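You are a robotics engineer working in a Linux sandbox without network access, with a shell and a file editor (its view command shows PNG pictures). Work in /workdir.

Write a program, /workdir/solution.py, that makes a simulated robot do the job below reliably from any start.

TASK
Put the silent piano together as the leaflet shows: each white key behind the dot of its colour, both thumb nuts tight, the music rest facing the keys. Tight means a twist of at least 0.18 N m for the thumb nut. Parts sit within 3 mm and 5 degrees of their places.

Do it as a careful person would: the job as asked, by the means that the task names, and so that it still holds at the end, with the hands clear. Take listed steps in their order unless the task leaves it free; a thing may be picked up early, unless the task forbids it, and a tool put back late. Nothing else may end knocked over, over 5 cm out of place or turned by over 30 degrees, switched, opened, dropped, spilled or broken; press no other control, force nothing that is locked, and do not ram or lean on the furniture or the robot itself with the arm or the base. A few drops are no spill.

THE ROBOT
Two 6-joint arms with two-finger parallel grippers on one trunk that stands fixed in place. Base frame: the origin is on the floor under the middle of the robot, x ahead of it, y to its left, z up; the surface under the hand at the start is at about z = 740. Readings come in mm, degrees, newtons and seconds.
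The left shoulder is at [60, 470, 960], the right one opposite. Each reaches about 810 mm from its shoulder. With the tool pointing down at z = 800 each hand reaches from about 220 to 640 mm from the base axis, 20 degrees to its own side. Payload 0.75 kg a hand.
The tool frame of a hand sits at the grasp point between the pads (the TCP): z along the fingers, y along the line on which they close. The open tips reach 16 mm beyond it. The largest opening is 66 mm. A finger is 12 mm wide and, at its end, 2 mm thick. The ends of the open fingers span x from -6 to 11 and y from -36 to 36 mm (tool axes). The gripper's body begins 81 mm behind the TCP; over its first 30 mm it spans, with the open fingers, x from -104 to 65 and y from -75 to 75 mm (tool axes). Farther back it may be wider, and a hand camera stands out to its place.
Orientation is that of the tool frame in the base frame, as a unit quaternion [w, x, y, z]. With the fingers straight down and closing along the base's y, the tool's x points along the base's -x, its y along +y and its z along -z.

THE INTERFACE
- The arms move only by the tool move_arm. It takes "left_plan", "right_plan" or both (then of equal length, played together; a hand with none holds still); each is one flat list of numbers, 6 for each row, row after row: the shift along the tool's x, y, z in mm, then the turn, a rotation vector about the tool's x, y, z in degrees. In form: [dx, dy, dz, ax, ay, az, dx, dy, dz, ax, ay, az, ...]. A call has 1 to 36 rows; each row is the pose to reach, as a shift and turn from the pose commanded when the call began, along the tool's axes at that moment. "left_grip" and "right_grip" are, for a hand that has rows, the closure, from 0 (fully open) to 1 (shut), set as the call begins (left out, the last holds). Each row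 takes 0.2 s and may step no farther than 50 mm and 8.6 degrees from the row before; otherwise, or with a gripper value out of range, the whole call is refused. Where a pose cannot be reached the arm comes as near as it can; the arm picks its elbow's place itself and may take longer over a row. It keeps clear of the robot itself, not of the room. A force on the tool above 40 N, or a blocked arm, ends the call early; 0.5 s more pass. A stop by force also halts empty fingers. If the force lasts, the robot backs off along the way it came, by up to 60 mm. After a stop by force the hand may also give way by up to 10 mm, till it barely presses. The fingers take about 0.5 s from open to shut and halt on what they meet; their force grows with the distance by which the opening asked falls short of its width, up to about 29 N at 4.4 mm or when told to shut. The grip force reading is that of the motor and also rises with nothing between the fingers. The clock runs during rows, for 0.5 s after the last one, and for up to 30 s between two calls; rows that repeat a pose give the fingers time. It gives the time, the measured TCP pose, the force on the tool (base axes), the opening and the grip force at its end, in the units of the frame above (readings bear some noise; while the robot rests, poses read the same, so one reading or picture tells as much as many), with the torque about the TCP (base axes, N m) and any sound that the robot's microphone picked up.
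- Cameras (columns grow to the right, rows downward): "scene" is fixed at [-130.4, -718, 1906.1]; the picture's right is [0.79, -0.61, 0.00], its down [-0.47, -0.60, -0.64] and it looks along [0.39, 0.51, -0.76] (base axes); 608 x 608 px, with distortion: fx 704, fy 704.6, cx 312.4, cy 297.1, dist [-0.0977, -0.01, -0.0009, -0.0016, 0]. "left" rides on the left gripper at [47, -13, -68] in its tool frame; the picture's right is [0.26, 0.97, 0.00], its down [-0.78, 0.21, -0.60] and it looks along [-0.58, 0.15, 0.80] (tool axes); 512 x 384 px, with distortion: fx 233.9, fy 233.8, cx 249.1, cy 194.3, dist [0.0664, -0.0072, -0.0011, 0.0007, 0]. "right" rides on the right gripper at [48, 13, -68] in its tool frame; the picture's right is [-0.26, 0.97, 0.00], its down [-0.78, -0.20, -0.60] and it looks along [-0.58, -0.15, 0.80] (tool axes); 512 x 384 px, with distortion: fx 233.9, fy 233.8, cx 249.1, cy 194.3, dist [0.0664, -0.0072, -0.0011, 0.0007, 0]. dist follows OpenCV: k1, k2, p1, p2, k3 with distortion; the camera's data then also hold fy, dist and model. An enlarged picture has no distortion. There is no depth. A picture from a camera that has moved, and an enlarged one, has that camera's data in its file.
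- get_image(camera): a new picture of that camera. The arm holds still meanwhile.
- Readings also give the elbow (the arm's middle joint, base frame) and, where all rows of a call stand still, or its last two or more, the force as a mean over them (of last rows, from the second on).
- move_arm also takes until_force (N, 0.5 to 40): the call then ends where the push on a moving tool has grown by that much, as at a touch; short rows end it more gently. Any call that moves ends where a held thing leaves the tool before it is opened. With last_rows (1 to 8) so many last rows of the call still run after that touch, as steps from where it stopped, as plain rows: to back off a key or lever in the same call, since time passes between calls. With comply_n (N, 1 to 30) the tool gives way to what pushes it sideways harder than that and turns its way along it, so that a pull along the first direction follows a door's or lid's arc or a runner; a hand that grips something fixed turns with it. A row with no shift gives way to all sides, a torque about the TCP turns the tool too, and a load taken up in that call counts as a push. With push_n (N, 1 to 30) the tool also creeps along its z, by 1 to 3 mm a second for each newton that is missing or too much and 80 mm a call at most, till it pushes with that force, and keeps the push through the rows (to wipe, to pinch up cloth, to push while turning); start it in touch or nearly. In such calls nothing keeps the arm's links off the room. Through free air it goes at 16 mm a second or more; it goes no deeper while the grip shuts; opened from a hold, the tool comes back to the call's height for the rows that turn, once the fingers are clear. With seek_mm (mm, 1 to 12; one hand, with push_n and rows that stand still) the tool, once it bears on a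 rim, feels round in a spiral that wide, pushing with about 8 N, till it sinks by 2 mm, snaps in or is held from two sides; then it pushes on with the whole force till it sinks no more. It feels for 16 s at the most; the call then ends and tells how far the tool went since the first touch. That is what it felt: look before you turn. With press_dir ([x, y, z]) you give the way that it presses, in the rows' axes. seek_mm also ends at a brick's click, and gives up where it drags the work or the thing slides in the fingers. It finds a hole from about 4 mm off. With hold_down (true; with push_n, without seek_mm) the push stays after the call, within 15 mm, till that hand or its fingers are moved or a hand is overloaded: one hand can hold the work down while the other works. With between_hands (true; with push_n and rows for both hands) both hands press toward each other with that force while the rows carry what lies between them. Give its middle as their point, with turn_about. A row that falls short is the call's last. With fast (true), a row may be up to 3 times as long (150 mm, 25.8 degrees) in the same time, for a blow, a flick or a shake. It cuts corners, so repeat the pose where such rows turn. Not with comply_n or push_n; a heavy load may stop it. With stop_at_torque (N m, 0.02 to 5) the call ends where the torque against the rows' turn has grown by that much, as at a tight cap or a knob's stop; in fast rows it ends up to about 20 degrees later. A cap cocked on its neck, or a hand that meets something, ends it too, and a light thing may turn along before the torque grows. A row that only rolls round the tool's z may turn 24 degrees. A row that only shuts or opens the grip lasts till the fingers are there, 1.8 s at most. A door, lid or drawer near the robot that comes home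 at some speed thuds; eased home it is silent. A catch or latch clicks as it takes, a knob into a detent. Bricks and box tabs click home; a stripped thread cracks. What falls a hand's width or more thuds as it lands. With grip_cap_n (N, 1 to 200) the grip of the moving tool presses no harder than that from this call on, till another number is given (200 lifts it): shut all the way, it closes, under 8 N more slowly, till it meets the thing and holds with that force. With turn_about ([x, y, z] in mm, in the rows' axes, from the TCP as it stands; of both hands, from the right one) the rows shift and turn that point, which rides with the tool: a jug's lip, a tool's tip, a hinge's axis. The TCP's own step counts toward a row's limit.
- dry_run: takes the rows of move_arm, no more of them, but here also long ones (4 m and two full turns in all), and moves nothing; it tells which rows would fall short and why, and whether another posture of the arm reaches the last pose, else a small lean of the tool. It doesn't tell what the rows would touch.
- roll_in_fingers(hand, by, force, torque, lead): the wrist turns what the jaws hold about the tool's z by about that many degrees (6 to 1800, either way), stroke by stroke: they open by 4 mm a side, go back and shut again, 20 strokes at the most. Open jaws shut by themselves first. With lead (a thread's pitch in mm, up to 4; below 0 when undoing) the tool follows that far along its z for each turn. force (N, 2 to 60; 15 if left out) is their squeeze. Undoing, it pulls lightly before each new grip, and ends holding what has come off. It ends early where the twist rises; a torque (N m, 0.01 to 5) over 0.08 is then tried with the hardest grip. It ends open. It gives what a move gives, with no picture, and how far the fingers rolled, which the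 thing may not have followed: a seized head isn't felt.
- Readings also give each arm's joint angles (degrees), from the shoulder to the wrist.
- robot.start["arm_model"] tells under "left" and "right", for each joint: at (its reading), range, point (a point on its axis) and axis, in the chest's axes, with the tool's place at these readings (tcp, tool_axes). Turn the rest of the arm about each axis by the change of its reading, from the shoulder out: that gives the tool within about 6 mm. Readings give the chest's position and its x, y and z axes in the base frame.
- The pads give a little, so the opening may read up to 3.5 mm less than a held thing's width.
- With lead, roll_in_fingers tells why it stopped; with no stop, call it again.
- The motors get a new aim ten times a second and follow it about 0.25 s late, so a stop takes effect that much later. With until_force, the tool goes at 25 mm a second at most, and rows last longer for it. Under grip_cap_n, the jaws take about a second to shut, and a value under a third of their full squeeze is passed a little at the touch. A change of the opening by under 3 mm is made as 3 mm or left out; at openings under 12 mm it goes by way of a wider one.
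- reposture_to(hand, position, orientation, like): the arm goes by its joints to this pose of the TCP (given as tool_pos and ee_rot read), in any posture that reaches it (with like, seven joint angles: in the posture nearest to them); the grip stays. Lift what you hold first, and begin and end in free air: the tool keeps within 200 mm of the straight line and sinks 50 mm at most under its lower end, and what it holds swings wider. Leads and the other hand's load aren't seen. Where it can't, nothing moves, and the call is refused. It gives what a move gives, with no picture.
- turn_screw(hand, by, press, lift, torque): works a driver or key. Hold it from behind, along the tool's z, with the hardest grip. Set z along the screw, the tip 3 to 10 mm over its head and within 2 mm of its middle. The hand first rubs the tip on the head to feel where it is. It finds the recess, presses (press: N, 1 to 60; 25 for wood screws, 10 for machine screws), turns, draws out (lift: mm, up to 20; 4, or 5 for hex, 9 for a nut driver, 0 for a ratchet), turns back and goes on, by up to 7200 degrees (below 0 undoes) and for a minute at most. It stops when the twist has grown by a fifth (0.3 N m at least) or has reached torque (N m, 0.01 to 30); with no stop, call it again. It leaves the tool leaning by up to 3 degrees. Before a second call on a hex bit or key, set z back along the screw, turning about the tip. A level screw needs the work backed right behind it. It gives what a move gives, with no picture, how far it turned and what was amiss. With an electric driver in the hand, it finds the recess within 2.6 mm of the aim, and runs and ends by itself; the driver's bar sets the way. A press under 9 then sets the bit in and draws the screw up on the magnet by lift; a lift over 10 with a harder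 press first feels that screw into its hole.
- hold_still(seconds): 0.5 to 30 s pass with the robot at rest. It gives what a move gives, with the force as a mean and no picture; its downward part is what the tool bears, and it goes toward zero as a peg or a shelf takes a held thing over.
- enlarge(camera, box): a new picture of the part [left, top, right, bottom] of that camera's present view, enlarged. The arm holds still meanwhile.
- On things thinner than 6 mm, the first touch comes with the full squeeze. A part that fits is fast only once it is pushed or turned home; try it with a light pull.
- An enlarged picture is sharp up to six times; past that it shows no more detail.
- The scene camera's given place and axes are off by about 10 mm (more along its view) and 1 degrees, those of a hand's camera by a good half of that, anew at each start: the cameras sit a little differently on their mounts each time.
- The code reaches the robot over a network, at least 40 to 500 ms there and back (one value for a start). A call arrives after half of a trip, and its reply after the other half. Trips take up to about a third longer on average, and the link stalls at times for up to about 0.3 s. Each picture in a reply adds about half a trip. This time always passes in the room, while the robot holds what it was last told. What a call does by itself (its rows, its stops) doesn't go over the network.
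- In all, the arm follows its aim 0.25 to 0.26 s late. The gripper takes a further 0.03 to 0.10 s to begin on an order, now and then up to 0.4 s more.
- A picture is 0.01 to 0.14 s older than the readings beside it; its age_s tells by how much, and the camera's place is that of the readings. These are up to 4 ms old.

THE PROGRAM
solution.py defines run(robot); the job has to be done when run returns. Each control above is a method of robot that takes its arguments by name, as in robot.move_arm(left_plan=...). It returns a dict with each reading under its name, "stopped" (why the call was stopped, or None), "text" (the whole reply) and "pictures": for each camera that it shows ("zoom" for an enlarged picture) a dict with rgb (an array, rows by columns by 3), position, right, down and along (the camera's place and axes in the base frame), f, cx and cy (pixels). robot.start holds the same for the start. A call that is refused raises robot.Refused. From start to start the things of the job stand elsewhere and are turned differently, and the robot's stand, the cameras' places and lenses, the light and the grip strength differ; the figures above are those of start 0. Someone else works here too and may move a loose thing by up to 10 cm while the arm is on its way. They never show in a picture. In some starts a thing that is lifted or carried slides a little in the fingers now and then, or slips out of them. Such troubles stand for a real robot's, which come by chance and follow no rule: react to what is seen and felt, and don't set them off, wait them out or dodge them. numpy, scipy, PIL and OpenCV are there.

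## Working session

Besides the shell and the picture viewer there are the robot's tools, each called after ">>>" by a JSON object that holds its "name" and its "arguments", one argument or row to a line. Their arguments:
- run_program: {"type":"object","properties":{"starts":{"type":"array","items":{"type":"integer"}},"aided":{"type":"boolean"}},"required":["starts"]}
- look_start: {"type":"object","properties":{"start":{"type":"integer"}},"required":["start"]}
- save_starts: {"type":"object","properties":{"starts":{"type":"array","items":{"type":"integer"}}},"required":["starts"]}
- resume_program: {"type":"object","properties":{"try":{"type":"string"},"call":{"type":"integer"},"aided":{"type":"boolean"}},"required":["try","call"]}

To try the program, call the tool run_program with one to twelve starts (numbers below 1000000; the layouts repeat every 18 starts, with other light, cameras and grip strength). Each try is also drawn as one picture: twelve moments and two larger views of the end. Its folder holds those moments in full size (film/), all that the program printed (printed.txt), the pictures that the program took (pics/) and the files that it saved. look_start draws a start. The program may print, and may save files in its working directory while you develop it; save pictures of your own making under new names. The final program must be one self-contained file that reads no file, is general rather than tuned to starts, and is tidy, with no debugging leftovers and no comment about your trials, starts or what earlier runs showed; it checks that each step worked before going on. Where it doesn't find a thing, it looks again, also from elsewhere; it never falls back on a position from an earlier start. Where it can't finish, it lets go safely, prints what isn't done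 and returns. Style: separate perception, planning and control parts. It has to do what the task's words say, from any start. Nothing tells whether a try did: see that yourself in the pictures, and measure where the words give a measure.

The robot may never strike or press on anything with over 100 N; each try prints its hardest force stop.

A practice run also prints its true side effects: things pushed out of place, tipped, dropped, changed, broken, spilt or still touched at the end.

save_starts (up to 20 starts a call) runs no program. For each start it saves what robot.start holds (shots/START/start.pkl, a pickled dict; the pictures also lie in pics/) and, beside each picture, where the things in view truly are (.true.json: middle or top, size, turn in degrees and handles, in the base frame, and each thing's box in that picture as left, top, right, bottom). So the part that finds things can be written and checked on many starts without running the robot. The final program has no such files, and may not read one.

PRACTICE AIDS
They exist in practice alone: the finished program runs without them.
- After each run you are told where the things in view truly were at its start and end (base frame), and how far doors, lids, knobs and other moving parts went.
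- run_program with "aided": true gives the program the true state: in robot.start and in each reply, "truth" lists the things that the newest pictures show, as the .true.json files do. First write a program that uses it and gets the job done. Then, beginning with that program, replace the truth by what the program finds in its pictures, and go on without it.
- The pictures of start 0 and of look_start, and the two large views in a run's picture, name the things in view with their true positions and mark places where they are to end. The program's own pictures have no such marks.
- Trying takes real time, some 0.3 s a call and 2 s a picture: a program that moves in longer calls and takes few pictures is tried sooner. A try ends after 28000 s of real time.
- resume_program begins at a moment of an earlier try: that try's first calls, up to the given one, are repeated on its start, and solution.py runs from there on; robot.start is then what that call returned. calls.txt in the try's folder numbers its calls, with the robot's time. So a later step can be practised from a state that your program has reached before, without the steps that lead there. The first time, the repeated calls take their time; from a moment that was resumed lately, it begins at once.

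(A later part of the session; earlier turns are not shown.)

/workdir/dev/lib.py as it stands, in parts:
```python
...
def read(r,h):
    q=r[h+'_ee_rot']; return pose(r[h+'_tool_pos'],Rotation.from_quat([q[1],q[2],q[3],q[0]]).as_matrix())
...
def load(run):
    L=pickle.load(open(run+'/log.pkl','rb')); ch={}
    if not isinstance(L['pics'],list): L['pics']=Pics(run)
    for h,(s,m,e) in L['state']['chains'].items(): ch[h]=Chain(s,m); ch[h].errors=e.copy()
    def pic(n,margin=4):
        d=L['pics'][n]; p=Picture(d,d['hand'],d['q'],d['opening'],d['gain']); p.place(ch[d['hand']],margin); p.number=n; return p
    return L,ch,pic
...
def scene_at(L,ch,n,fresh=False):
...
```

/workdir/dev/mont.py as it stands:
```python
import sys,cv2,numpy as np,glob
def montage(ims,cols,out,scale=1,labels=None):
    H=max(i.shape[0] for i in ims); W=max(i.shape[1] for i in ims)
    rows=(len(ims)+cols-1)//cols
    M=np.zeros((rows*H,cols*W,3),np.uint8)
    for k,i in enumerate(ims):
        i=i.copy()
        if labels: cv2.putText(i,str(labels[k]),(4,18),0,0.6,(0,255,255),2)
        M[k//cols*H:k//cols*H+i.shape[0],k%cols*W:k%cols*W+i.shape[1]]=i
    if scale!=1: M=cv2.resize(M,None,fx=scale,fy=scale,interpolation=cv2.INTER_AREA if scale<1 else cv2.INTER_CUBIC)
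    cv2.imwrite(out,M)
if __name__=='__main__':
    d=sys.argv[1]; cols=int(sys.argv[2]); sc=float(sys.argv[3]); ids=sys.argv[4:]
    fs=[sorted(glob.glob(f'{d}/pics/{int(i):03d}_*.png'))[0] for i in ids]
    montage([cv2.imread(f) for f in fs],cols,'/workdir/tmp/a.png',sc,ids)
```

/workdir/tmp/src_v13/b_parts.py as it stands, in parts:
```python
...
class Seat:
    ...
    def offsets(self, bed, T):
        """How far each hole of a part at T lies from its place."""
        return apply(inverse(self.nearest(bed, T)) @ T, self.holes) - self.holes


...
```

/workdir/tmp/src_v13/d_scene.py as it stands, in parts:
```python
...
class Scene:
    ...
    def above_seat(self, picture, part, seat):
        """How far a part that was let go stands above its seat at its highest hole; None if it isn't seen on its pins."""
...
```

```bash
cd /workdir && cat src/d_scene.py
```

```text
# ======================================================================
# Perception: calibrating the arms, and keeping track of the parts
# ======================================================================

class Calibration:
    """Finds the arms' errors from repeated sightings of parts that lie still on the table."""

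    PRIOR = np.array([0.5, 0.5, 0.5, 1.4, 1.6, 2.0, 4.0, 5.0, 4.0, 0.4, 0.4, 0.4, 2.0, 2.0, 2.5, 0.3, 0.5, 0.1])
    MODEL_ERROR = spread_of(0.3, 0.3, 0.5, 0.2, 0.2, 0.1)
    PLANAR = [0, 1, 5]

    def __init__(self, chains):
        self.chains, self.landmarks, self.sightings = chains, [], []
        self.covariance = np.diag(np.tile(self.PRIOR, 2) ** 2)

    def new_landmark(self, T):
        self.landmarks.append(level(T))
        self.covariance = np.pad(self.covariance, (0, 3))
        self.covariance[-3:, -3:] = spread_of(30, 30, 10)
        return len(self.landmarks) - 1

    def add(self, picture, landmark, fit):
        values, axes = np.linalg.eigh(fit.information)
        values = np.maximum(values, 1e-6)
        noise = axes @ np.diag(1 / values) @ axes.T + self.MODEL_ERROR
        seen = inverse(picture.pose) @ fit.pose
        offset = axes @ (axes.T @ fit.gradient / values)
        self.sightings.append((picture.hand, picture.q, landmark, seen, np.linalg.inv(np.linalg.cholesky(noise)), offset))

    def slopes(self, hand, q, T, landmark=None):
        """How a thing at T seems to move, in its own axes, with each unknown."""
        chain, first = self.chains[hand], 18 * HANDS.index(hand)
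        slopes = np.zeros((6, len(self.covariance)))
        slopes[:, first:first + 18] = -adjoint(inverse(T) @ chain.camera(q)) @ chain.sensitivity(q)
        if landmark is not None:
            slopes[self.PLANAR, 36 + 3 * landmark + np.arange(3)] = 1
        return slopes

    def spread(self, hand, q, T, landmark=None):
        slopes = self.slopes(hand, q, T, landmark)
        return slopes @ self.covariance @ slopes.T

    def doubt(self, hand):
        """The standard deviation (mm) of a camera's place on its hand, the worst way."""
        first = 18 * HANDS.index(hand) + 6
        return np.sqrt(np.linalg.eigvalsh(self.covariance[first:first + 3, first:first + 3])[-1])

    def solve(self):
        stiffness = np.r_[np.tile(self.PRIOR, 2), np.full(3 * len(self.landmarks), 50.0)] ** -2
        for round_ in range(4):
            errors = np.concatenate([self.chains[hand].errors for hand in HANDS])
            normal, pull = np.diag(stiffness), stiffness * np.pad(errors, (0, len(stiffness) - 36))
            for hand, q, landmark, seen, root, offset in self.sightings:
                T = self.landmarks[landmark]
                miss = root @ (to_vector(inverse(self.chains[hand].camera(q) @ seen) @ T) + offset)
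                slopes = root @ self.slopes(hand, q, T, landmark)
                weight = 1 / (1 + miss @ miss / 12) if round_ else 1.0
                normal += weight * slopes.T @ slopes
                pull += weight * slopes.T @ miss
            self.covariance = np.linalg.inv(normal)
            step = -self.covariance @ pull
            for hand, change in zip(HANDS, step[:36].reshape(2, 18)):
                self.chains[hand].errors += change
            for index, (x, y, yaw) in enumerate(step[36:].reshape(-1, 3)):
                self.landmarks[index] = self.landmarks[index] @ shift(x, y) @ turn("z", yaw)


Lie = namedtuple("Lie", "pose shape template")


class Part:
    """A thing of the kit. `pose` is None while it is not known where it is."""

    def __init__(self, name, kind, shape, grasps=(), note=None):
        self.name, self.kind, self.note, self.shape, self.template = name, kind, note, shape, Template(shape)
        self.grasps = [grasp for grasp in grasps if not shape.contains(apply(grasp.hold, hand_points(grasp.opening)[1]), 4).any()]
        self.failures, self.relays, self.misses = Counter(), 0, 0
        self.pose = self.last_pose = self.landmark = None
        self.holder = self.grasp = self.in_hand = self.seat = self.stud = None

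    @cached_property
    def lies(self):
        """The ways in which the part may come to rest after a fall."""
        poses = self.shape.lies()
        return [Lie(T, shape, Template(shape)) for T, shape in zip(poses, map(self.shape.moved, poses))]

    def nearest_lie(self, up):
        """The way of lying that comes nearest to having this direction of the part up."""
        return max(self.lies, key=lambda lie: lie.pose[2, :3] @ up)

    def touch(self, grasp):
        """The hold that has the shut fingertips on the part's face, over the place of a grasp."""
        tips = apply(grasp.hold @ PAD, (0, 0, 0))
        depth = cast([(self.shape, np.eye(4))], tips + 1e3 * grasp.outward, -1e3 * grasp.outward[None])[0][0]
        return pose(1e3 * (1 - min(depth, 1)) * grasp.outward) @ grasp.hold

    def loose(self):
        return self.pose is not None and not (self.holder or self.seat or self.stud)

    def flat(self):
        """Whether it stands on the table the right way up."""
        return stands_flat(self.pose)

    def lose(self):
        self.last_pose = self.last_pose if self.pose is None else self.pose
        self.pose = self.holder = None

    def covers(self, points, margin=0.0):
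        """Which points lie over the part, seen from above."""
        local = apply(inverse(self.pose), points) - self.shape.middle
        return (np.abs(local[..., :2]) < self.shape.extent[:2] + margin).all(-1)


class TableMap:
    """Where the table top is, and what stands tall behind the bed (the leaflet)."""

    CELL = 5.0
    XS, YS = np.arange(100.0, 1000.0, CELL), np.arange(-850.0, 850.0, CELL)
    CELLS = grid(XS, YS, [TABLE_Z])

    def __init__(self, pictures, scene):
        bare = np.zeros(len(self.CELLS), bool)
        for picture in pictures:
            picture.pose = scene.chains[picture.hand].camera(picture.q)
            bare |= (picture.odds()[TABLE][picture.cells(picture.pixels_of(self.CELLS))] > 0.5) \
                & (np.linalg.norm(self.CELLS - picture.pose[:3, 3], axis=1) < 750)
        bare = cv2.morphologyEx(self.image(bare), cv2.MORPH_OPEN, np.ones((3, 3), np.uint8))
        parts = self.image(np.any([part.covers(self.CELLS, 18) for part in scene.parts if part.pose is not None], axis=0))
        _, labels = cv2.connectedComponents(bare | parts)
        patch = np.isin(labels, labels[parts > 0])
        top = np.zeros_like(bare)
        cv2.fillConvexPoly(top, cv2.convexHull(cv2.findNonZero(bare * patch)), 1)
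        self.inland = self.CELL * (cv2.distanceTransform(top, cv2.DIST_L2, 3) - cv2.distanceTransform(1 - top, cv2.DIST_L2, 3))
        behind = self.CELLS - scene.bed.pose[:3, 3]
        unexplained = self.image((behind[:, 0] > 130) & (np.abs(behind[:, 1]) < 380)) & (1 - (bare | parts))
        tall = cv2.morphologyEx(unexplained, cv2.MORPH_OPEN, np.ones((9, 9), np.uint8))
        self.heights = np.minimum(5 * self.CELL * cv2.distanceTransform(tall, cv2.DIST_L2, 3), 450)

    def image(self, cells):
        return cells.reshape(len(self.XS), len(self.YS)).astype(np.uint8)

    def from_edge(self, points):
        """How far inside the table's edge points lie."""
        i = np.clip((points[..., 0] - self.XS[0]) / self.CELL + 0.5, 0, len(self.XS) - 1).astype(int)
        j = np.clip((points[..., 1] - self.YS[0]) / self.CELL + 0.5, 0, len(self.YS) - 1).astype(int)
        return self.inland[i, j]


class Scene:
    """What is known of the table and the parts on it."""

    AT_REST = spread_of(2.0, 2.0, 0.7, 0.25, 0.25, 1.0)
    NUDGED = spread_of(7.0, 7.0, 0.7, 0.25, 0.25, 4.0)
    ROUGH = spread_of(3.0, 4.0, 0.1, 0.1, 0.1, 2.0)
    IN_FINGERS = spread_of(3.0, 1.0, 2.5, 1.0, 4.0, 1.0)
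    SLIPS = (shift(), turn("y", 6), turn("y", -6), shift(x=5), shift(x=-5), shift(z=4), turn("y", 14), turn("y", -14))
    ON_STUD = spread_of(0.5, 0.5, 1.0, 0.3, 0.3, 0.1)
    PERCHED = spread_of(3.0, 3.0, 5.0, 8.0, 3.0, 2.0)
    OFFERED = spread_of(3.0, 3.0, 3.0, 1.5, 1.5, 1.5)
    FALLEN = spread_of(4.0, 3.0, 0.7, 1.0, 0.5, 2.0)

    def __init__(self, chains):
        self.chains, self.calibration, self.table = chains, Calibration(chains), None
        self.bed, self.rail = Part("key bed", "bed", bed_shape()), Part("key rail", "rail", rail_shape(), rail_grasps())
        self.white_keys = [Part(f"{name} key", "white", white_key_shape(note), white_key_grasps(note), note)
                           for note, name in enumerate(DOT_NAMES)]
        self.parts = [self.bed, *self.white_keys]
        self.parts += [Part("black key", "black", black_key_shape(), black_key_grasps()) for _ in BLACK_PINS]
        self.parts += [self.rail]
        self.parts += [Part("thumb nut", "nut", nut_shape(), nut_grasps()) for _ in range(2)]
        self.parts += [Part("music rest", "rest", rest_shape(), rest_grasps())]
        self.seats, self.hints, self.bad_spots, self.misfits = seats_on_bed(), [], [], Counter()

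    def missing(self):
        return [part for part in self.parts if part.pose is None]

    def held(self):
        return next((part for part in self.parts if part.holder), None)

    def open_seats(self, part):
        taken = [other.seat or other.stud for other in self.parts]
        return [seat for seat in self.seats if (seat.kind, seat.note) == (part.kind, part.note) and seat not in taken]

    def bodies(self, without=None):
        return [(part.shape, part.pose) for part in self.parts
                if part is not without and part.pose is not None and part.seat is None]

    def obstacles(self):
        """What the hands have to keep clear of; a lost part counts as lying where it was."""
        places = ((part, part.last_pose if part.pose is None else part.pose) for part in self.parts)
        return [(part, T) for part, T in places if T is not None and not (part.holder or part.seat)]

    def berths(self):
        """Room to be left, if possible, around what stands tall and tips over at a touch."""
        return [(part.shape.padded(22, 22, 25), T) for part, T in self.obstacles() if part.kind == "rest"]

    def join(self, part, seat):
        """Count a part as seated: from now on it is a piece of the bed's shape."""
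        part.seat, part.stud, self.bed.misses = seat, None, 0
        self.bed.shape = bed_shape([other for other in self.parts if other.seat])
        self.bed.template = Template(self.bed.shape)

    # ----- from afar -----

    def track(self, picture, part, spread):
        """Fit a part near where it is thought to be. Returns the fit if it is good, and
        whether the picture shows that the part is gone."""
        if part.template.support(picture, part.pose)[0].max() < 0.3:
            return None, False
        blur = np.sqrt(spread[0, 0] + spread[1, 1] + 4 * spread[5, 5])
        start = part.template.polish(picture, part.pose, spread) if blur > 4 else None
        fit = Fit(picture, part.shape, part.pose, spread, self.bodies(part), start)
        shown, agreement = part.template.support(picture, fit.pose)
        if fit.share > 0.55 and agreement > 0.2:
            return fit, False
        return None, shown.mean() > 0.5 and len(fit.edges.ids) > 25 and fit.share < 0.35 and agreement < 0

    def explained(self, model, T):
        """Whether a part at T would lie largely where known parts are."""
        spots = apply(T, model.template.points[model.template.materials != TABLE])
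        return sum(part.covers(spots, 3).mean() for part in self.parts if part.loose()) > 0.35

    def forget_twins(self):
        """Two parts that turn out to lie at one place were one part, seen twice: look for both anew."""
        pairs = combinations([part for part in self.parts if part.loose() and part.flat()], 2)
        for twins in [(a, b) for a, b in pairs if a.kind == b.kind and gap(a.pose, b.pose)[0] < 9]:
            for part in twins:
                part.pose = part.last_pose = None

    def next_hint(self):
        """The corners of the likeliest thing that was glimpsed and is still unexplained."""
        kinds = [part.kind for part in self.missing()]
        self.hints = [(count, model, T) for count, model, T in self.hints if model.kind in kinds and not self.explained(model, T)]
        if not self.hints:
            return None
        _, model, T = max(self.hints, key=lambda hint: hint[0])
        self.hints = [hint for hint in self.hints if gap(hint[2], T)[0] > 25]
        return apply(T, model.shape.middle + model.shape.extent * grid((-1, 0, 1), (-1, 0, 1), (-1, 1)))

    def likelihood(self, points):
        """How likely a missing part is to lie at each point: near where it was, else around the bed."""
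        centre = (self.bed.last_pose if self.bed.pose is None else self.bed.pose)[:3, 3]
        odds = np.exp(-(((points - centre) / (330, 650, np.inf)) ** 2).sum(1))
        for part in self.missing():
            if part.last_pose is not None:
                odds += 30 * np.exp(-(((points - apply(part.last_pose, part.shape.middle)) / (120, 120, np.inf)) ** 2).sum(1))
        return odds

    def still_open(self, picture, points):
        """How much doubt a picture leaves about what lies at each point."""
        pixels = picture.pixels_of(points)
        shown = picture.shows(pixels, 12) & (np.linalg.norm(points - picture.pose[:3, 3], axis=1) < 500)
        busy = cv2.blur(np.float32(picture.odds()[IVORY:].max(0) > 0.3), (17, 17))[picture.cells(pixels)] > 0.15
        known = np.any([part.covers(points, 15) for part in self.parts if part.loose()] or [shown & False], axis=0)
        return np.where(shown, np.where(busy & ~known, 0.65, 0.2), 1.0)

    def identify(self, picture, model, guess):
        """Fit a part like `model` near a guess. Returns the fit and, for a white key, its note if that shows:
        of the one that the dot names and those of like hue, the one whose shape fits best."""
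        spread = self.ROUGH * (4 if model is self.bed else 1) + self.calibration.spread(picture.hand, picture.q, guess)
        start = model.template.polish(picture, guess, spread)
        note = dot_colour(picture, start) if model.kind == "white" else None
        rivals = [model] if note is None else [self.white_keys[(note + step) % 8] for step in (0, -1, 1)]
        fits = {part: Fit(picture, part.shape, guess, 4 * spread, self.bodies(part), start) for part in rivals}
        best = max(fits, key=lambda part: fits[part].merit() * (1.0 if part is rivals[0] else 0.8))
        return fits[best], None if note is None else best.note

    def discover(self, picture, kind):
        """Look all over a picture for the missing parts of a kind; yields each with its fit.

        What looks right but isn't shown well enough is noted as a hint for the next view,
        and so is the former place of a white key that turns up elsewhere.
        """
        missing = [part for part in self.missing() if part.kind == kind]
        known = [part for part in self.parts if part.loose()]

        def free(places):
            near = np.linalg.norm(places - picture.pose[:3, 3], axis=1) < 620
            return near & ~np.any([part.covers(places) for part in known] or [~near], axis=0)

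        model = self.white_keys[1] if kind == "white" else missing[0]
        guesses = model.template.candidates(picture, model.template.on_table(picture, free), len(missing) + (5 if kind == "rest" else 2))
        sightings = [self.identify(picture, model, guess) for guess in guesses if not self.explained(model, guess)]
        for fit, note in sorted(sightings, key=lambda sighting: -sighting[0].credit()):
            waiting = [part for part in missing if part.pose is None]
            if not waiting or self.explained(model, fit.pose):
                continue
            part = next((part for part in waiting + [key for key in self.white_keys if key in known and note is not None]
                         if part.note == note), None)
            shown, agreement = (part or model).template.support(picture, fit.pose)
            if part and fit.pinned and fit.share > 0.58 and agreement > 0.3 and shown.min() > 0.3 and shown.mean() > 0.45:
                self.hints += [(fit.count, part, part.pose)] * (part in known)
                part.pose = fit.pose
                yield part, fit
            elif fit.count > 30 and fit.share > 0.4 and agreement > 0.5:
                self.hints.append((fit.count, model, fit.pose))

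    def study(self, picture):
        """Use a picture of the untouched table to calibrate the arms and to find the parts."""
        calibration = self.calibration
        for kinds in (("bed",), STEPS):
            self.place(picture)
            for part in [part for part in self.parts if part.kind in kinds and part.pose is not None]:
                spread = calibration.spread(picture.hand, picture.q, part.pose, part.landmark)
                fit, gone = self.track(picture, part, 2 * spread + self.AT_REST / 4)
                if fit:
                    calibration.add(picture, part.landmark, fit)
                elif gone:
                    part.lose()
            for kind in kinds:
                if any(part.kind == kind for part in self.missing()) and (kind == "bed" or self.bed.pose is not None):
                    for part, fit in self.discover(picture, kind):
                        part.landmark = calibration.new_landmark(fit.pose)
                        calibration.add(picture, part.landmark, fit)
            calibration.solve()
        self.place(picture)

    def place(self, picture):
        """Bring the parts and a picture's camera up to date with the calibration."""
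        for part in self.parts:
            if part.pose is not None:
                part.pose = self.calibration.landmarks[part.landmark]
        self.forget_twins()
        picture.place(self.chains[picture.hand], int(4 + 3 * self.calibration.doubt(picture.hand)))

    def watch(self, picture, but=None):
        """Check the loose parts that a picture shows; tells whether one of them is gone."""
        missing = self.missing()
        for part in [part for part in self.parts if part.loose() and part.flat() and part is not but]:
            fit, gone = self.track(picture, part, self.AT_REST)
            if gone:
                part.lose()
            elif fit and fit.pinned and but is None:
                part.pose = level(fit.pose)
        return self.missing() != missing

    def review(self, picture):
        """Use a picture, once the arms are calibrated, to see what has moved and what was missing."""
        self.watch(picture)
        self.forget_twins()
        for kind in ("bed",) + STEPS:
            for part in [part for part in self.missing() if part.kind == kind]:
                if part.pose is None and (kind == "bed" or part.last_pose is None):
                    list(self.discover(picture, kind))
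                elif part.pose is None and self.bed.pose is not None:
                    self.find_again(picture, part)

    def find_again(self, picture, part):
        """Look for a lost part, which may lie any way up: on the table, on other things or on its pins."""
        news, relief, guesses = picture.news(self.bodies()), Relief(self, without=[part]), []

        def near(places):
            return np.linalg.norm(places - picture.pose[:3, 3], axis=1) < 620

        for lie in part.lies:
            last = part.last_pose @ inverse(lie.pose)
            for batches, spread in ((lie.template.on_table(news, near), self.FALLEN), (relief.draped(lie.shape, last), self.PERCHED)):
                guesses += [(lie, T, spread) for T in lie.template.candidates(news, batches, 2)]
        fits = [self.fit_lying(picture, news, part, *guess) for guess in guesses]
        fits = [fit for fit in fits if self.plausible(picture, news, part, fit)]
        if fits:
            fits += self.fits_any_way_up(picture, news, part, max(fits, key=Fit.credit).pose)
        fits += self.fits_on_pins(picture, part, part.last_pose)
        fit = max((fit for fit in fits if self.plausible(picture, news, part, fit)), key=Fit.credit, default=None)
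        if fit is not None and fit.share > 0.65 and part.template.support(picture, fit.pose)[0].min() > 0.5:
            part.pose = fit.pose
        elif fit is not None:
            self.hints.append((fit.count, part, fit.pose))

    def fits_on_pins(self, picture, part, T):
        """Fits of a part on the pins of the seats near T. Few edges show there, so a clean fit counts for more."""
        guesses = [(seat, seat.nearest(self.bed.pose, T)) for seat in self.open_seats(part)]
        fits = [self.close_fit(picture, part, raised(guess, share * seat.depth), seat.spread)
                for seat, guess in guesses if gap(guess, T)[0] < 60 for share in (0, 0.4, 0.8)]
        for fit in fits:
            fit.prior = 2.6 if fit.share > 0.8 else 1.0
        return fits

    def fit_lying(self, picture, news, part, lie, T, spread):
        """Fit a part that lies in a certain way, with that way's axes within `spread` of T."""
        start, to_part = lie.template.polish(news, T, spread), adjoint(inverse(lie.pose))
        fit = self.close_fit(picture, part, T @ lie.pose, to_part @ spread @ to_part.T, start @ lie.pose)
        fit.prior = (1.0 if lie is part.lies[0] else 0.87) * (0.92 if spread is self.PERCHED else 1.0)
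        return fit

    def fits_any_way_up(self, picture, news, part, T):
        """Fits of a part in all its ways of lying, at about the place that the pose T gives it."""
        axes = T @ inverse(part.nearest_lie(T[2, :3]).pose)
        places = [(axes, self.PERCHED)] + [(level(axes), self.NUDGED)] * int(axes[2, 3] < TABLE_Z + 12)
        if part.kind == "nut":
            places += [(places[-1][0] @ turn("z", yaw), self.NUDGED) for yaw in range(30, 180, 30)]
        return [self.fit_lying(picture, news, part, lie, *place) for lie in part.lies for place in places]

    def plausible(self, picture, news, part, fit):
        """Whether a fit shows a lost part rather than something known."""
        lie = part.nearest_lie(fit.pose[2, :3])
        T = fit.pose @ inverse(lie.pose)
        inside = apply(T, lie.template.points[lie.template.materials != TABLE] - 5 * UP)
        overlap = max((shape.contains(apply(inverse(at), inside), 0).mean() for shape, at in self.bodies()), default=0)
        ends = part.shape.middle + part.shape.extent * np.array([(0, -1, 0), (0, 1, 0)])
        double = any(np.abs(picture.pixels_of(apply(other.pose, ends)) - picture.pixels_of(apply(fit.pose, ends))).max() < 9
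                     for other in self.parts if other.loose() and other.kind == part.kind)
        dotted = part.kind == "white" and lie is part.lies[0]
        least_agreement = -0.2 if fit.count > 60 and fit.share > 0.85 else 0.3
        return fit.pinned and fit.count > 18 and fit.share > 0.45 and overlap < 0.3 and not double \
            and lie.template.support(news, T)[1] > least_agreement \
            and not (dotted and dot_colour(picture, fit.pose) not in (None, part.note))

    def pinned_seat(self, part):
        """The seat whose pins a loose part has in its holes, if there is one."""
        for seat in self.open_seats(part):
            offsets = seat.offsets(self.bed.pose, part.pose)
            if np.abs(offsets[:, :2]).max() < 2 and offsets[:, 2].max() < seat.depth - 4 and lean_of(part.pose) < 15:
                return seat
        return None

    # ----- from close by -----

    def close_fit(self, picture, part, guess, spread, start=None):
        return Fit(picture, part.shape, guess, spread, self.bodies(part), start, (8.0, 4.0, 2.0, 1.5))

    def refit(self, picture, part, guess, spread, start=None):
        """A close fit if it is a good one, else None."""
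        fit = self.close_fit(picture, part, guess, spread, start)
        return fit if fit.count >= 25 and fit.share > 0.5 else None

    def confirm(self, picture, part):
        """Sharpen the pose of a part that lies still; it is lost if the picture shows that it isn't there."""
        fit = self.refit(picture, part, level(part.pose), self.AT_REST) if part.flat() else None
        if fit is None or fit.share < 0.85:
            unmoved = self.close_fit(picture, part, part.pose, self.AT_REST)
            others = [unmoved, *self.fits_any_way_up(picture, picture, part, part.pose), *self.fits_on_pins(picture, part, part.pose)]
            fit = max((other for other in others if other.share > 0.55 and other.merit() > (1.1 * fit.merit() if fit else 18)),
                      key=Fit.credit, default=fit)
            if fit is None and (len(unmoved.edges.ids) > 45 or unmoved.share < 0.4):
                part.lose()
                raise Trouble(f"the {part.name} isn't where it was")
        part.pose = part.pose if fit is None else fit.pose

    def sight_offered(self, picture, part):
        """Sharpen the pose of a part in one hand as the other hand's camera sees it."""
        lie = part.nearest_lie(apply(inverse(part.pose), picture.pose[:3, 3]))
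        fit = max(self.close_fit(picture, part, part.pose, self.OFFERED),
                  self.fit_lying(picture, picture, part, lie, part.pose @ inverse(lie.pose), self.OFFERED), key=Fit.merit)
        if fit.count >= 25 and fit.share > 0.5:
            part.pose = fit.pose

    def follow_bed(self, picture):
        """Follow the bed, which the work shifts a little, as far as a picture shows it."""
        bed, guess = self.bed, level(self.bed.pose)
        fit = self.close_fit(picture, bed, guess, self.AT_REST)
        if fit.share < 0.5 and len(fit.edges.ids) > 70:
            nudged = self.close_fit(picture, bed, guess, self.NUDGED, bed.template.polish(picture, guess, self.NUDGED))
            if nudged.share > 0.45 and nudged.merit() > 1.5 * fit.merit():
                fit = nudged
            elif fit.share < 0.3 and not bed.misses:
                bed.misses += 1
                bed.lose()
                raise Trouble("the key bed isn't where it was")
        if fit.count >= 25 and fit.share > 0.4:
            bed.pose = fit.pose

    def measure_hold(self, picture, part):
        """See how a part lies in the fingers; it counts as lying as before unless the picture shows otherwise."""
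        tool = self.chains[picture.hand].tool(picture.q)
        guess, to_part = tool @ part.in_hand, adjoint(inverse(part.in_hand) @ PAD)
        spread = to_part @ self.IN_FINGERS @ to_part.T
        fit = self.refit(picture, part, guess, spread / 12)
        for slip in self.SLIPS:
            if fit is None or fit.share < 0.88:
                other = self.refit(picture, part, guess, spread, tool @ PAD @ slip @ inverse(PAD) @ part.in_hand)
                if other and other.pinned and other.merit() > (1.1 * fit.merit() + 4 if fit else 30):
                    fit = other
        part.pose = guess if fit is None else fit.pose
        part.in_hand = inverse(tool) @ part.pose

    def above_seat(self, picture, part, seat):
        """How far a part that was let go stands above its seat at its highest hole; None if it isn't seen on its pins."""
        self.follow_bed(picture)
        guess = seat.nearest(self.bed.pose, part.pose)
        fits = [self.close_fit(picture, part, guess, seat.spread, raised(guess, share * seat.depth)) for share in (0, 0.3, 0.6)]
        fits = [fit for fit in fits if fit.count >= 14 and fit.share > (0.5 if fit.count >= 25 else 0.85)]
        if not fits:
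            return None
        part.pose = max(fits, key=Fit.merit).pose
        return seat.offsets(self.bed.pose, part.pose)[:, 2].max()

    def height_on_stud(self, picture, nut, height):
        """How high a nut, thought to be about `height` above its seat, rides on its stud; None if it doesn't show there."""
        nut.pose = raised(self.bed.pose @ nut.stud.pose, height)
        self.follow_bed(picture)
        nut.pose = raised(self.bed.pose @ nut.stud.pose, height)
        fit = self.refit(picture, nut, nut.pose, self.ON_STUD)
        if fit is None:
            return None
        nut.pose = fit.pose
        return nut.stud.offsets(self.bed.pose, nut.pose)[0, 2]
```

```bash
cd /workdir && cat dev/trace.py dev/e9.py dev/lib.py; cat tmp/h1.py; ls runs | tail -30
```

```text
# ---------------------------------------------------------------- development only
import pickle, time, traceback, os
np.set_printoptions(precision=2, suppress=True, linewidth=200)
LOG = {'calls': [], 'pics': 0}; LAST = {}
NOTES = open('notes.txt', 'w')
def note(*a): print('[%d %.0f]' % (len(LOG['calls']), LOG.get('clock', 0)), *a, file=NOTES, flush=True)
CAP = [2300]
class Spy:
    def __init__(s, r): s.r = r; s.start = r.start; s.Refused = r.Refused
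    def __getattr__(s, n):
        def f(**kw):
            if LOG.get('clock', 0) > CAP[0]: raise TimeoutError('cap')
            rep = getattr(s.r, n)(**kw)
            LOG['calls'].append((n, kw, {k: v for k, v in rep.items() if k != 'pictures'})); LOG['clock'] = rep.get('clock', LOG.get('clock', 0))
            if n == 'enlarge': LAST.update(rep['pictures']['zoom'], hand=kw['camera'], call=len(LOG['calls']), truth=rep.get('truth')); LOG['pics'] += 1
            elif n != 'get_image':
                lines = [t for t in rep['text'].split('\n') if not t.startswith(('left_', 'right_', 'chest', 'clock')) and 'joints allow' not in t and t.strip()]
                if rep.get('stopped') or 'reach' in rep['text'] or n not in ('move_arm', 'reposture_to') or 'sound' in rep['text'] or 'heard' in rep['text']: note(n, rep.get('stopped'), lines)
            return rep
        return f
_picture = Arm.picture
def picture(self, *a, **k):
    p = _picture(self, *a, **k); p.number = LOG['pics'] - 1
    LAST.update(q=p.q, opening=p.opening, gain=COLOURS[TABLE] / np.median(self.table_colours or [COLOURS[TABLE]], axis=0), parts=snapshot(JOB[0]))
    pickle.dump(LAST, open('p_%d.pkl' % p.number, 'wb')); return p
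Arm.picture = picture
JOB = []
def snapshot(job):
    sc = job.scene
    return [(p.name, p.pose, p.holder, p.in_hand, None if p.seat is None else sc.seats.index(p.seat), None if p.grasp is None else p.grasps.index(p.grasp), p.last_pose) for p in sc.parts]
def state(job):
    return dict(chains={h: (a.chain.shoulder, a.chain.mount, a.chain.errors.copy()) for h, a in job.arms.items()},
                parts=snapshot(job), learned={h: a.learned.copy() for h, a in job.arms.items()},
                colours={h: list(a.table_colours) for h, a in job.arms.items()}, table=None if job.scene.table is None else (job.scene.table.inland, job.scene.table.heights))
def traced(cls, name, before=None, after=None):
    f = getattr(cls, name)
    def g(self, *a, **k):
        b = before(self, *a, **k) if before else None
        try: r = f(self, *a, **k)
        except Trouble as e:
            if not getattr(e, 'noted', 0): e.noted = 1; note('TROUBLE in', name, e)
            raise
        if after: after(self, b, r, *a, **k)
        return r
    setattr(cls, name, g)
def gdesc(part, g):
    tip = (g.hold @ PAD)[:3, 3]; return '%.0f,%.0f,%.0f/%d yaw%.0f' % (*tip, g.tilt, yaw_of(g.hold)) + (' rescue%s' % g.outward.round() if g.rescue else '')
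traced(Job, 'fetch', lambda s, pk: note('FETCH', pk.part.name, pk.hand, gdesc(pk.part, pk.grasp), 'cost %.1f' % pk.cost, 'at', pk.part.pose[:2, 3], '' if pk.spot is None else 'relay to %s' % pk.spot[:2, 3]))
traced(Job, 'insert', lambda s, p, d: note('INSERT', p.name, d.seat.pose[:3, 3], 'lift %.1f' % d.lift, 'q', s.arms[p.holder].chain.joints(d.pose @ inverse(p.in_hand)).round()))
traced(Job, 'set_down', lambda s, p, T: note('SET DOWN', p.name, T[:2, 3]))
traced(Job, 'step')
traced(Job, 'drag', lambda s, p: note('DRAG', p.name, p.pose[:3, 3], p.pose[2, :3]))
traced(Rig, 'look_from', None, lambda s, b, r, arm, q: note('look', arm.hand, 'pic', r.number, 'doubt %.2f' % s.scene.calibration.doubt(arm.hand), 'missing', [p.name[:5] for p in s.scene.missing()] if len(s.scene.missing()) < 6 else len(s.scene.missing())))
traced(Arm, 'ease', None, lambda s, b, r, T, *a: note('  ease', to_vector(pose(-T[:3, 3]) @ s.tool() @ pose(rotation=T[:3, :3].T)), 'dq', s.q - s.chain.joints(T), s.direction.astype(int)))
traced(Arm, 'grip', None, lambda s, b, r, o, **k: note('  grip', o, '->', s.opening))
FITS = []
traced(Scene, 'close_fit', None, lambda s, b, r, *a: FITS.append('%d/%.2f' % (r.count, r.share)))
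def fits(): t = ' '.join(FITS); FITS.clear(); return t
traced(Scene, 'confirm', lambda s, pic, p: p.pose, lambda s, b, r, pic, p: note('  confirm', p.name, 'pic', pic.number, to_vector(inverse(b) @ p.pose), fits()))
traced(Scene, 'measure_hold', lambda s, pic, p: p.in_hand, lambda s, b, r, pic, p: note('  hold pic', pic.number, to_vector(inverse(b) @ p.in_hand), fits()))
traced(Scene, 'above_seat', None, lambda s, b, r, pic, p, seat: note('  above_seat pic', pic.number, r, seat.offsets(s.bed.pose, p.pose).ravel(), fits()))
def _off(s, b, r, arm, p):
    seat = min(s.scene.open_seats(p), key=lambda seat: np.abs(seat.offsets(s.scene.bed.pose, p.pose)[:, :2]).max()); note('  offsets', seat.offsets(s.scene.bed.pose, p.pose).ravel())
traced(Job, 'sight_on_bed', None, _off)
def run(robot):
    t0, c0 = time.time(), time.process_time(); spy = Spy(robot); job = Job(spy); job.robot = spy; JOB.append(job)
    try: main(job)
    except Exception: print(traceback.format_exc()[-700:]); note(traceback.format_exc())
    finally:
        LOG['state'] = state(job); LOG['start'] = dict(robot.start); pickle.dump(LOG, open('log.pkl', 'wb'))
        print('real %.0f cpu %.0f pics %d' % (time.time() - t0, time.process_time() - c0, LOG['pics']), 'mem', __import__('resource').getrusage(0).ru_maxrss // 1024)
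def restore(job, S):
    sc = job.scene
    for h, a in job.arms.items():
        a.chain.shoulder, a.chain.mount, a.chain.errors = S['chains'][h][0], S['chains'][h][1], S['chains'][h][2].copy(); a.table_colours = list(S['colours'][h]); a.learned = S['learned'][h].copy()
    for p, (n, T, holder, in_hand, seat, grasp, *_) in zip(sc.parts, S['parts']):
        p.pose, p.last_pose, p.holder, p.in_hand, p.grasp = T, T, holder, in_hand, None if grasp is None else p.grasps[grasp]
        if seat is not None: sc.join(p, sc.seats[seat])
    t = sc.table = TableMap.__new__(TableMap); t.inland, t.heights = S['table']
def surveyed(job):
    key = '/workdir/cache/%s.pkl' % '_'.join('%.1f' % v for v in job.robot.start['pictures']['scene']['position'])
    if os.path.exists(key):
        restore(job, pickle.load(open(key, 'rb'))); job.home = level(job.scene.bed.pose)
        for a in job.arms.values(): a.grip(66.0); job.lenses[a.hand] = a.picture()
    else:
        job.survey(); LOG['surveyed'] = (key, state(job))
def zoom(arm,P,size):
    C=arm.chain.camera(arm.q); X=apply(inverse(C),P); u=X[:2]/X[2]*234+[249,194]; w=np.clip(size/X[2]*234/2,45,250)
    u=np.clip(u,[w,w*.75],[512-w,384-w*.75]); return arm.picture([u[0]-w,u[1]-w*.75,u[0]+w,u[1]+w*.75])
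traced(Scene, 'find_again', None, lambda s, b, r, pic, p: note('  find_again', p.name, 'pic', pic.number, None if p.pose is None else (p.pose[:3, 3].round(), p.pose[2, :3]), fits()))
traced(Scene, 'sight_offered', lambda s, pic, p: p.pose, lambda s, b, r, pic, p: note('  offered pic', pic.number, to_vector(inverse(b) @ p.pose), fits()))
traced(Job, 'hand_over', lambda s, p: note('HAND OVER', p.name), lambda s, b, r, p: note('  handed', p.holder, gdesc(p, p.grasp), p.pose[:3, 3], [a.q.round() for a in s.arms.values()]))
_feel = Screwing.feel
def feel(self):
    for k, t in enumerate(_feel(self)):
        note('  feel', t, '' if self.idle_torques is None else round(t - self.idle_torques[k], 2)); yield t
Screwing.feel = feel
traced(Screwing, 'twist_taken', None, lambda s, b, r: note('  twist taken', r))
traced(Screwing, 'comes_off', None, lambda s, b, r: note('  comes_off', r))
traced(Job, 'slide_bed', lambda s, sl: note('SLIDE', sl.hand, gdesc(s.scene.rail, sl.grasp), s.scene.bed.pose[:2, 3], round(yaw_of(s.scene.bed.pose), 1), '->', sl.goal[:2, 3], round(yaw_of(sl.goal), 1)), lambda s, b, r, sl: note('  slid', s.scene.bed.pose[:2, 3], round(yaw_of(s.scene.bed.pose), 1)))
traced(Job, 'check_on_pins', lambda s, p, seat, way: note('CHECK ON PINS', p.name, way.hand))
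traced(Job, 'lower', lambda s, *a: note('  LOWER'), lambda s, b, r, arm, p, d: note('  lowered', d.seat.offsets(s.scene.bed.pose, arm.tool() @ p.in_hand).ravel()))
traced(Arm, 'rub', lambda s, *a: note('  RUB'))
traced(Arm, 'haul', lambda s, T: s.tool(), lambda s, b, r, T: note('  haul', (T - b)[:3, 3], 'went', (s.tool() - b)[:3, 3], 'give', s.give, 'open', s.opening, 'force', np.round(LOG['calls'][-1][2].get(s.hand + '_contact_force', 0))))
traced(Job, 'tow', None, lambda s, b, r, *a: note('  tow', r))
traced(Scene, 'follow_bed', lambda s, pic: s.bed.pose, lambda s, b, r, pic: note('  bed pic', pic.number, to_vector(inverse(b) @ s.bed.pose), fits()))
traced(Scene, 'height_on_stud', None, lambda s, b, r, pic, nut, h: note('  on_stud pic', pic.number, r, 'thought %.1f' % h, nut.stud.offsets(s.bed.pose, nut.pose).ravel(), fits()))
traced(Screwing, 'start', lambda s: note('SCREW start stroke', s.stroke, 'end', s.end, 'tilt', s.nut.grasp.tilt))
traced(Screwing, 'held_at', None, lambda s, b, r: note('  on stud', r))
traced(Screwing, 'twist', lambda s, *a, **k: (s.grip_point(), s.angle()), lambda s, b, r, c, by, move=0, *a, **k: note('  twist', by, 'stop', r, 'turned %.0f' % (s.angle() - b[1]), 'from', b[0] - s.nut_point(), 'dragged', s.grip_point() - b[0], 'pull', move, 'h %.1f' % s.height))
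traced(Screwing, 'regrip'); traced(Screwing, 'tighten')
traced(Job, 'recover', lambda s: note('RECOVER'))
traced(Scene, 'join', lambda s, p, seat: note('SEATED', p.name))
def main(job):
    job.survey(); LOG['surveyed'] = state(job); note('SURVEYED', [(p.name[:3], None if p.pose is None else p.pose[:2, 3].round().tolist()) for p in job.scene.parts]); print('survey %.0f' % LOG['clock'], end='; ')
    for kind in STEPS:
        try: job.fit_all(kind); print('%s %.0f' % (kind, LOG['clock']), end='; ')
        except (Trouble, job.robot.Refused) as e:
            out = '%s FAILED (%d left) %s %.0f' % (kind, len(job.unseated(kind)), e, LOG['clock']); note(out); print(out, end='; ')
            if kind in ('rail',) or job.scene.held(): break
    job.withdraw()
import os; os.environ["OMP_NUM_THREADS"]=os.environ["OPENBLAS_NUM_THREADS"]="1"
import sys,json,glob,pickle,time; sys.path.insert(0,'/workdir/dev')
for f in sorted(glob.glob('/workdir/src/*.py')): exec(compile(open(f).read(),f,'exec'))
from mont import montage
np.set_printoptions(precision=2,suppress=True,linewidth=200)
def camT(p): return pose(p['position'],orthonormal(np.array([p['right'],p['down'],p['along']]).T))
def read(r,h):
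    q=r[h+'_ee_rot']; return pose(r[h+'_tool_pos'],Rotation.from_quat([q[1],q[2],q[3],q[0]]).as_matrix())
def overlay(pic,bodies,sc=1,reach=1.5):
    im=cv2.resize(np.clip(pic.rgb,0,255).astype(np.uint8)[...,::-1],None,fx=sc,fy=sc,interpolation=cv2.INTER_CUBIC)
    for k,(shape,T) in enumerate(bodies):
        e=Edges(pic,shape,T,bodies[:k]+bodies[k+1:])
        if not len(e.ids): continue
        e.search(T,reach*max(1,pic.f/400)); uv=pic.pixels_of(apply(T,e.points)); m=np.full(len(uv),9.); m[e.found]=np.abs(e.misses(T)[0])/e.slack[e.found]
        for q,mm,f in zip(uv,m,e.found): cv2.circle(im,tuple(np.round((q+.5)*sc-.5).astype(int).tolist()),1,(0,255,0) if mm<.7 else (0,255,255) if f else (0,0,255),-1)
    return im
class Pics:
    def __init__(s,run):
        os.makedirs(run+'/p',exist_ok=True)
        for f in glob.glob(run+'/p_*.pkl'): os.rename(f,f.replace('/p_','/p/'))
        s.run=run; s.ids=sorted(int(os.path.basename(f)[:-4]) for f in glob.glob(run+'/p/*.pkl')); s.n=len(s.ids)
    def __len__(s): return s.n
    def __getitem__(s,n): return pickle.load(open('%s/p/%d.pkl'%(s.run,n),'rb'))
def load(run):
    L=pickle.load(open(run+'/log.pkl','rb')); ch={}
    if not isinstance(L['pics'],list): L['pics']=Pics(run)
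    for h,(s,m,e) in L['state']['chains'].items(): ch[h]=Chain(s,m); ch[h].errors=e.copy()
    def pic(n,margin=4):
        d=L['pics'][n]; p=Picture(d,d['hand'],d['q'],d['opening'],d['gain']); p.place(ch[d['hand']],margin); p.number=n; return p
    return L,ch,pic
def tri(obs):
    A=np.zeros((3,3)); b=np.zeros(3); R=[]
    for p,uv in obs:
        d=unit(p.rays(np.array(uv,float))); M=np.eye(3)-np.outer(d,d); A+=M; b+=M@p.pose[:3,3]; R.append((M,p.pose[:3,3]))
    X=np.linalg.solve(A,b); return X,max(np.linalg.norm(M@(X-o)) for M,o in R)
def ortho(p,T,z,xr,yr,res=0.2):
    xs,ys=np.arange(*xr,res),np.arange(*yr,res)[::-1]; P=np.stack([*np.meshgrid(xs,ys),np.full((len(ys),len(xs)),z)],-1)
    uv=p.pixels_of(apply(T,P)).astype(np.float32); return cv2.remap(np.clip(p.rgb,0,255).astype(np.uint8)[...,::-1],uv[...,0],uv[...,1],cv2.INTER_CUBIC)
def wire(p,bodies,sc=1,im=None):
    im=cv2.resize(np.clip(p.rgb,0,255).astype(np.uint8)[...,::-1],None,fx=sc,fy=sc,interpolation=cv2.INTER_CUBIC) if im is None else im
    for shape,T in bodies:
        for q in p.pixels_of(apply(T,shape.points)):
            if np.abs(q).max()<3000: cv2.circle(im,tuple(np.round((q+.5)*sc-.5).astype(int).tolist()),0,(0,255,0),-1)
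    return im
_SC=[]; _BED={}
def scene_at(L,ch,n,fresh=False):
    if not _SC or fresh: _SC[:]=[Scene(ch)]
    sc=_SC[0]; sc.chains=ch; rows=L['pics'][n]['parts'] if n is not None else L['state']['parts']
    for p,(nm,T,holder,in_hand,seat,grasp,*last) in zip(sc.parts,rows):
        p.pose,p.last_pose,p.holder,p.in_hand,p.grasp=T,last[0] if last else T,holder,in_hand,None if grasp is None or grasp>=len(p.grasps) else p.grasps[grasp]
        p.seat=None if seat is None else sc.seats[seat]
    key=tuple(r[4] for r in rows)
    if key not in _BED: sc.join(sc.bed,None); _BED[key]=(sc.bed.shape,sc.bed.template)
    sc.bed.shape,sc.bed.template=_BED[key]
    if L['state']['table'] is not None: t=sc.table=TableMap.__new__(TableMap); t.inland,t.heights=L['state']['table']
    return sc
import sys; exec(open('/workdir/dev/lib.py').read())
import re
for run in sys.argv[1:]:
    L,ch,pic=load('/workdir/runs/'+run)
    ns=[int(m) for m in re.findall(r'hold pic (\d+)',open('/workdir/runs/%s/notes.txt'%run).read())]
    for n in ns:
        if n not in L['pics'].ids: continue
        sc=scene_at(L,ch,n); d=L['pics'][n]
        part=sc.held()
        if part is None or part.kind=='nut': continue
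        p=pic(n); tool=ch[p.hand].tool(p.q)
        guess,to_part=tool@part.in_hand,adjoint(inverse(part.in_hand)@PAD); spread=to_part@sc.IN_FINGERS@to_part.T
        fit=sc.refit(p,part,guess,spread/12); first=fit
        for slip in sc.SLIPS:
            if fit is None or fit.share<0.88:
                o=sc.refit(p,part,guess,spread,tool@PAD@slip@inverse(PAD)@part.in_hand)
                if o and o.merit()>(1.1*fit.merit()+4 if fit else 30): fit=o
        tip=apply(inverse(part.in_hand)@PAD,(0,0,0))
        s='' if fit is None else '%d/%.2f pinned %d fallback %d change %s'%(fit.count,fit.share,fit.pinned,fit is not first,to_vector(inverse(PAD)@inverse(tool)@fit.pose@inverse(part.in_hand)@PAD).round(1))
        print(run,n,part.kind,'at %.0f,%.0f'%tuple(tip[:2]),'tilt %.0f'%lean_of(inverse(part.in_hand)@turn('x',180)),s,flush=True)
018_start44
018_start48
018_start49
018_start50
018_start51
018_start53
019_start54
019_start55
019_start56
019_start57
019_start58
019_start59
019_start60
019_start61
019_start62
019_start63
019_start64
019_start65
021_start59
021_start61
021_start62
021_start63
021_start73
021_start75
021_start76
021_start77
021_start79
021_start80
021_start81
021_start97
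```

```bash
cd /workdir && cat > tmp/m1.py <<'EOF'
import sys; exec(open('/workdir/dev/lib.py').read())
import re
for run,ns in (('021_start62',(205,206,207,213,214)),('021_start80',(175,176,177))):
    L,ch,pic=load('/workdir/runs/'+run)
    for n in ns:
        sc=scene_at(L,ch,n); part=sc.parts[-1]; seat=[s for s in sc.seats if s.kind=='rest'][0]
        if part.pose is None: part.pose=part.last_pose
        try: h=sc.above_seat(pic(n),part,seat)
        except Trouble as e: h=str(e)
        tr=[t for t in (L['pics'][n].get('truth') or []) if 'rest' in str(t.get('name',''))]
        print(run,n,h,seat.offsets(sc.bed.pose,part.pose).ravel().round(1),seat.depth,[ (t.get('middle') or t.get('top')) for t in tr],flush=True)
EOF
python3 tmp/m1.py; cat tmp/w.py; grep -n "above_seat" runs/021_start*/notes.txt | grep -i -c .
```

```text
021_start62 205 None [0.4 0.  1.4 0.4 0.1 1.2] 9.600000000000001 [None]
021_start62 206 0.8105415553200761 [-1.  -0.2  0.8 -1.  -0.3  0.7] 9.600000000000001 [None]
021_start62 207 0.7430284648103429 [-1.  -0.2  0.7 -1.  -0.3  0.6] 9.600000000000001 [None]
021_start62 213 None [-0.6  0.5  2.1 -0.6  0.9  1.6] 9.600000000000001 [None]
021_start62 214 0.8611259695598609 [-1.1 -0.2  0.9 -1.1 -0.2  0.8] 9.600000000000001 [None]
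021_start80 175 None [3.4 4.6 4.9 3.4 3.  4.4] 9.600000000000001 [None]
021_start80 176 None [4.  4.2 5.  4.  2.9 4.3] 9.600000000000001 [None]
021_start80 177 None [3.9 4.  4.8 3.9 2.6 4.3] 9.600000000000001 [None]
"""w.py run n,n,n [scale] [x0 x1 y0 y1]: pictures with the modelled edges"""
import sys; exec(open('/workdir/dev/lib.py').read())
L,ch,pic=load('/workdir/runs/'+sys.argv[1]); ims=[]; s=float(sys.argv[3]) if len(sys.argv)>3 else 1; bx=list(map(int,sys.argv[4:8])) or [0,512,0,384]
for n in map(int,sys.argv[2].split(',')):
    sc=scene_at(L,ch,n); p=pic(n); h=sc.held()
    if h: h.pose=ch[h.holder].tool(L['pics'][n]['q'])@h.in_hand if h.holder==p.hand else h.pose
    im=overlay(p,sc.bodies(),sc=s)[int(bx[2]*s):int(bx[3]*s),int(bx[0]*s):int(bx[1]*s)].copy(); cv2.putText(im,str(n),(5,20),0,.7,(255,255,0),2); ims.append(im)
c=max(1,int(1560//ims[0].shape[1]))
while len(ims)%c: ims.append(ims[0]*0)
cv2.imwrite('/workdir/tmp/v.png',np.vstack([np.hstack(ims[i:i+c]) for i in range(0,len(ims),c)]))
212
```

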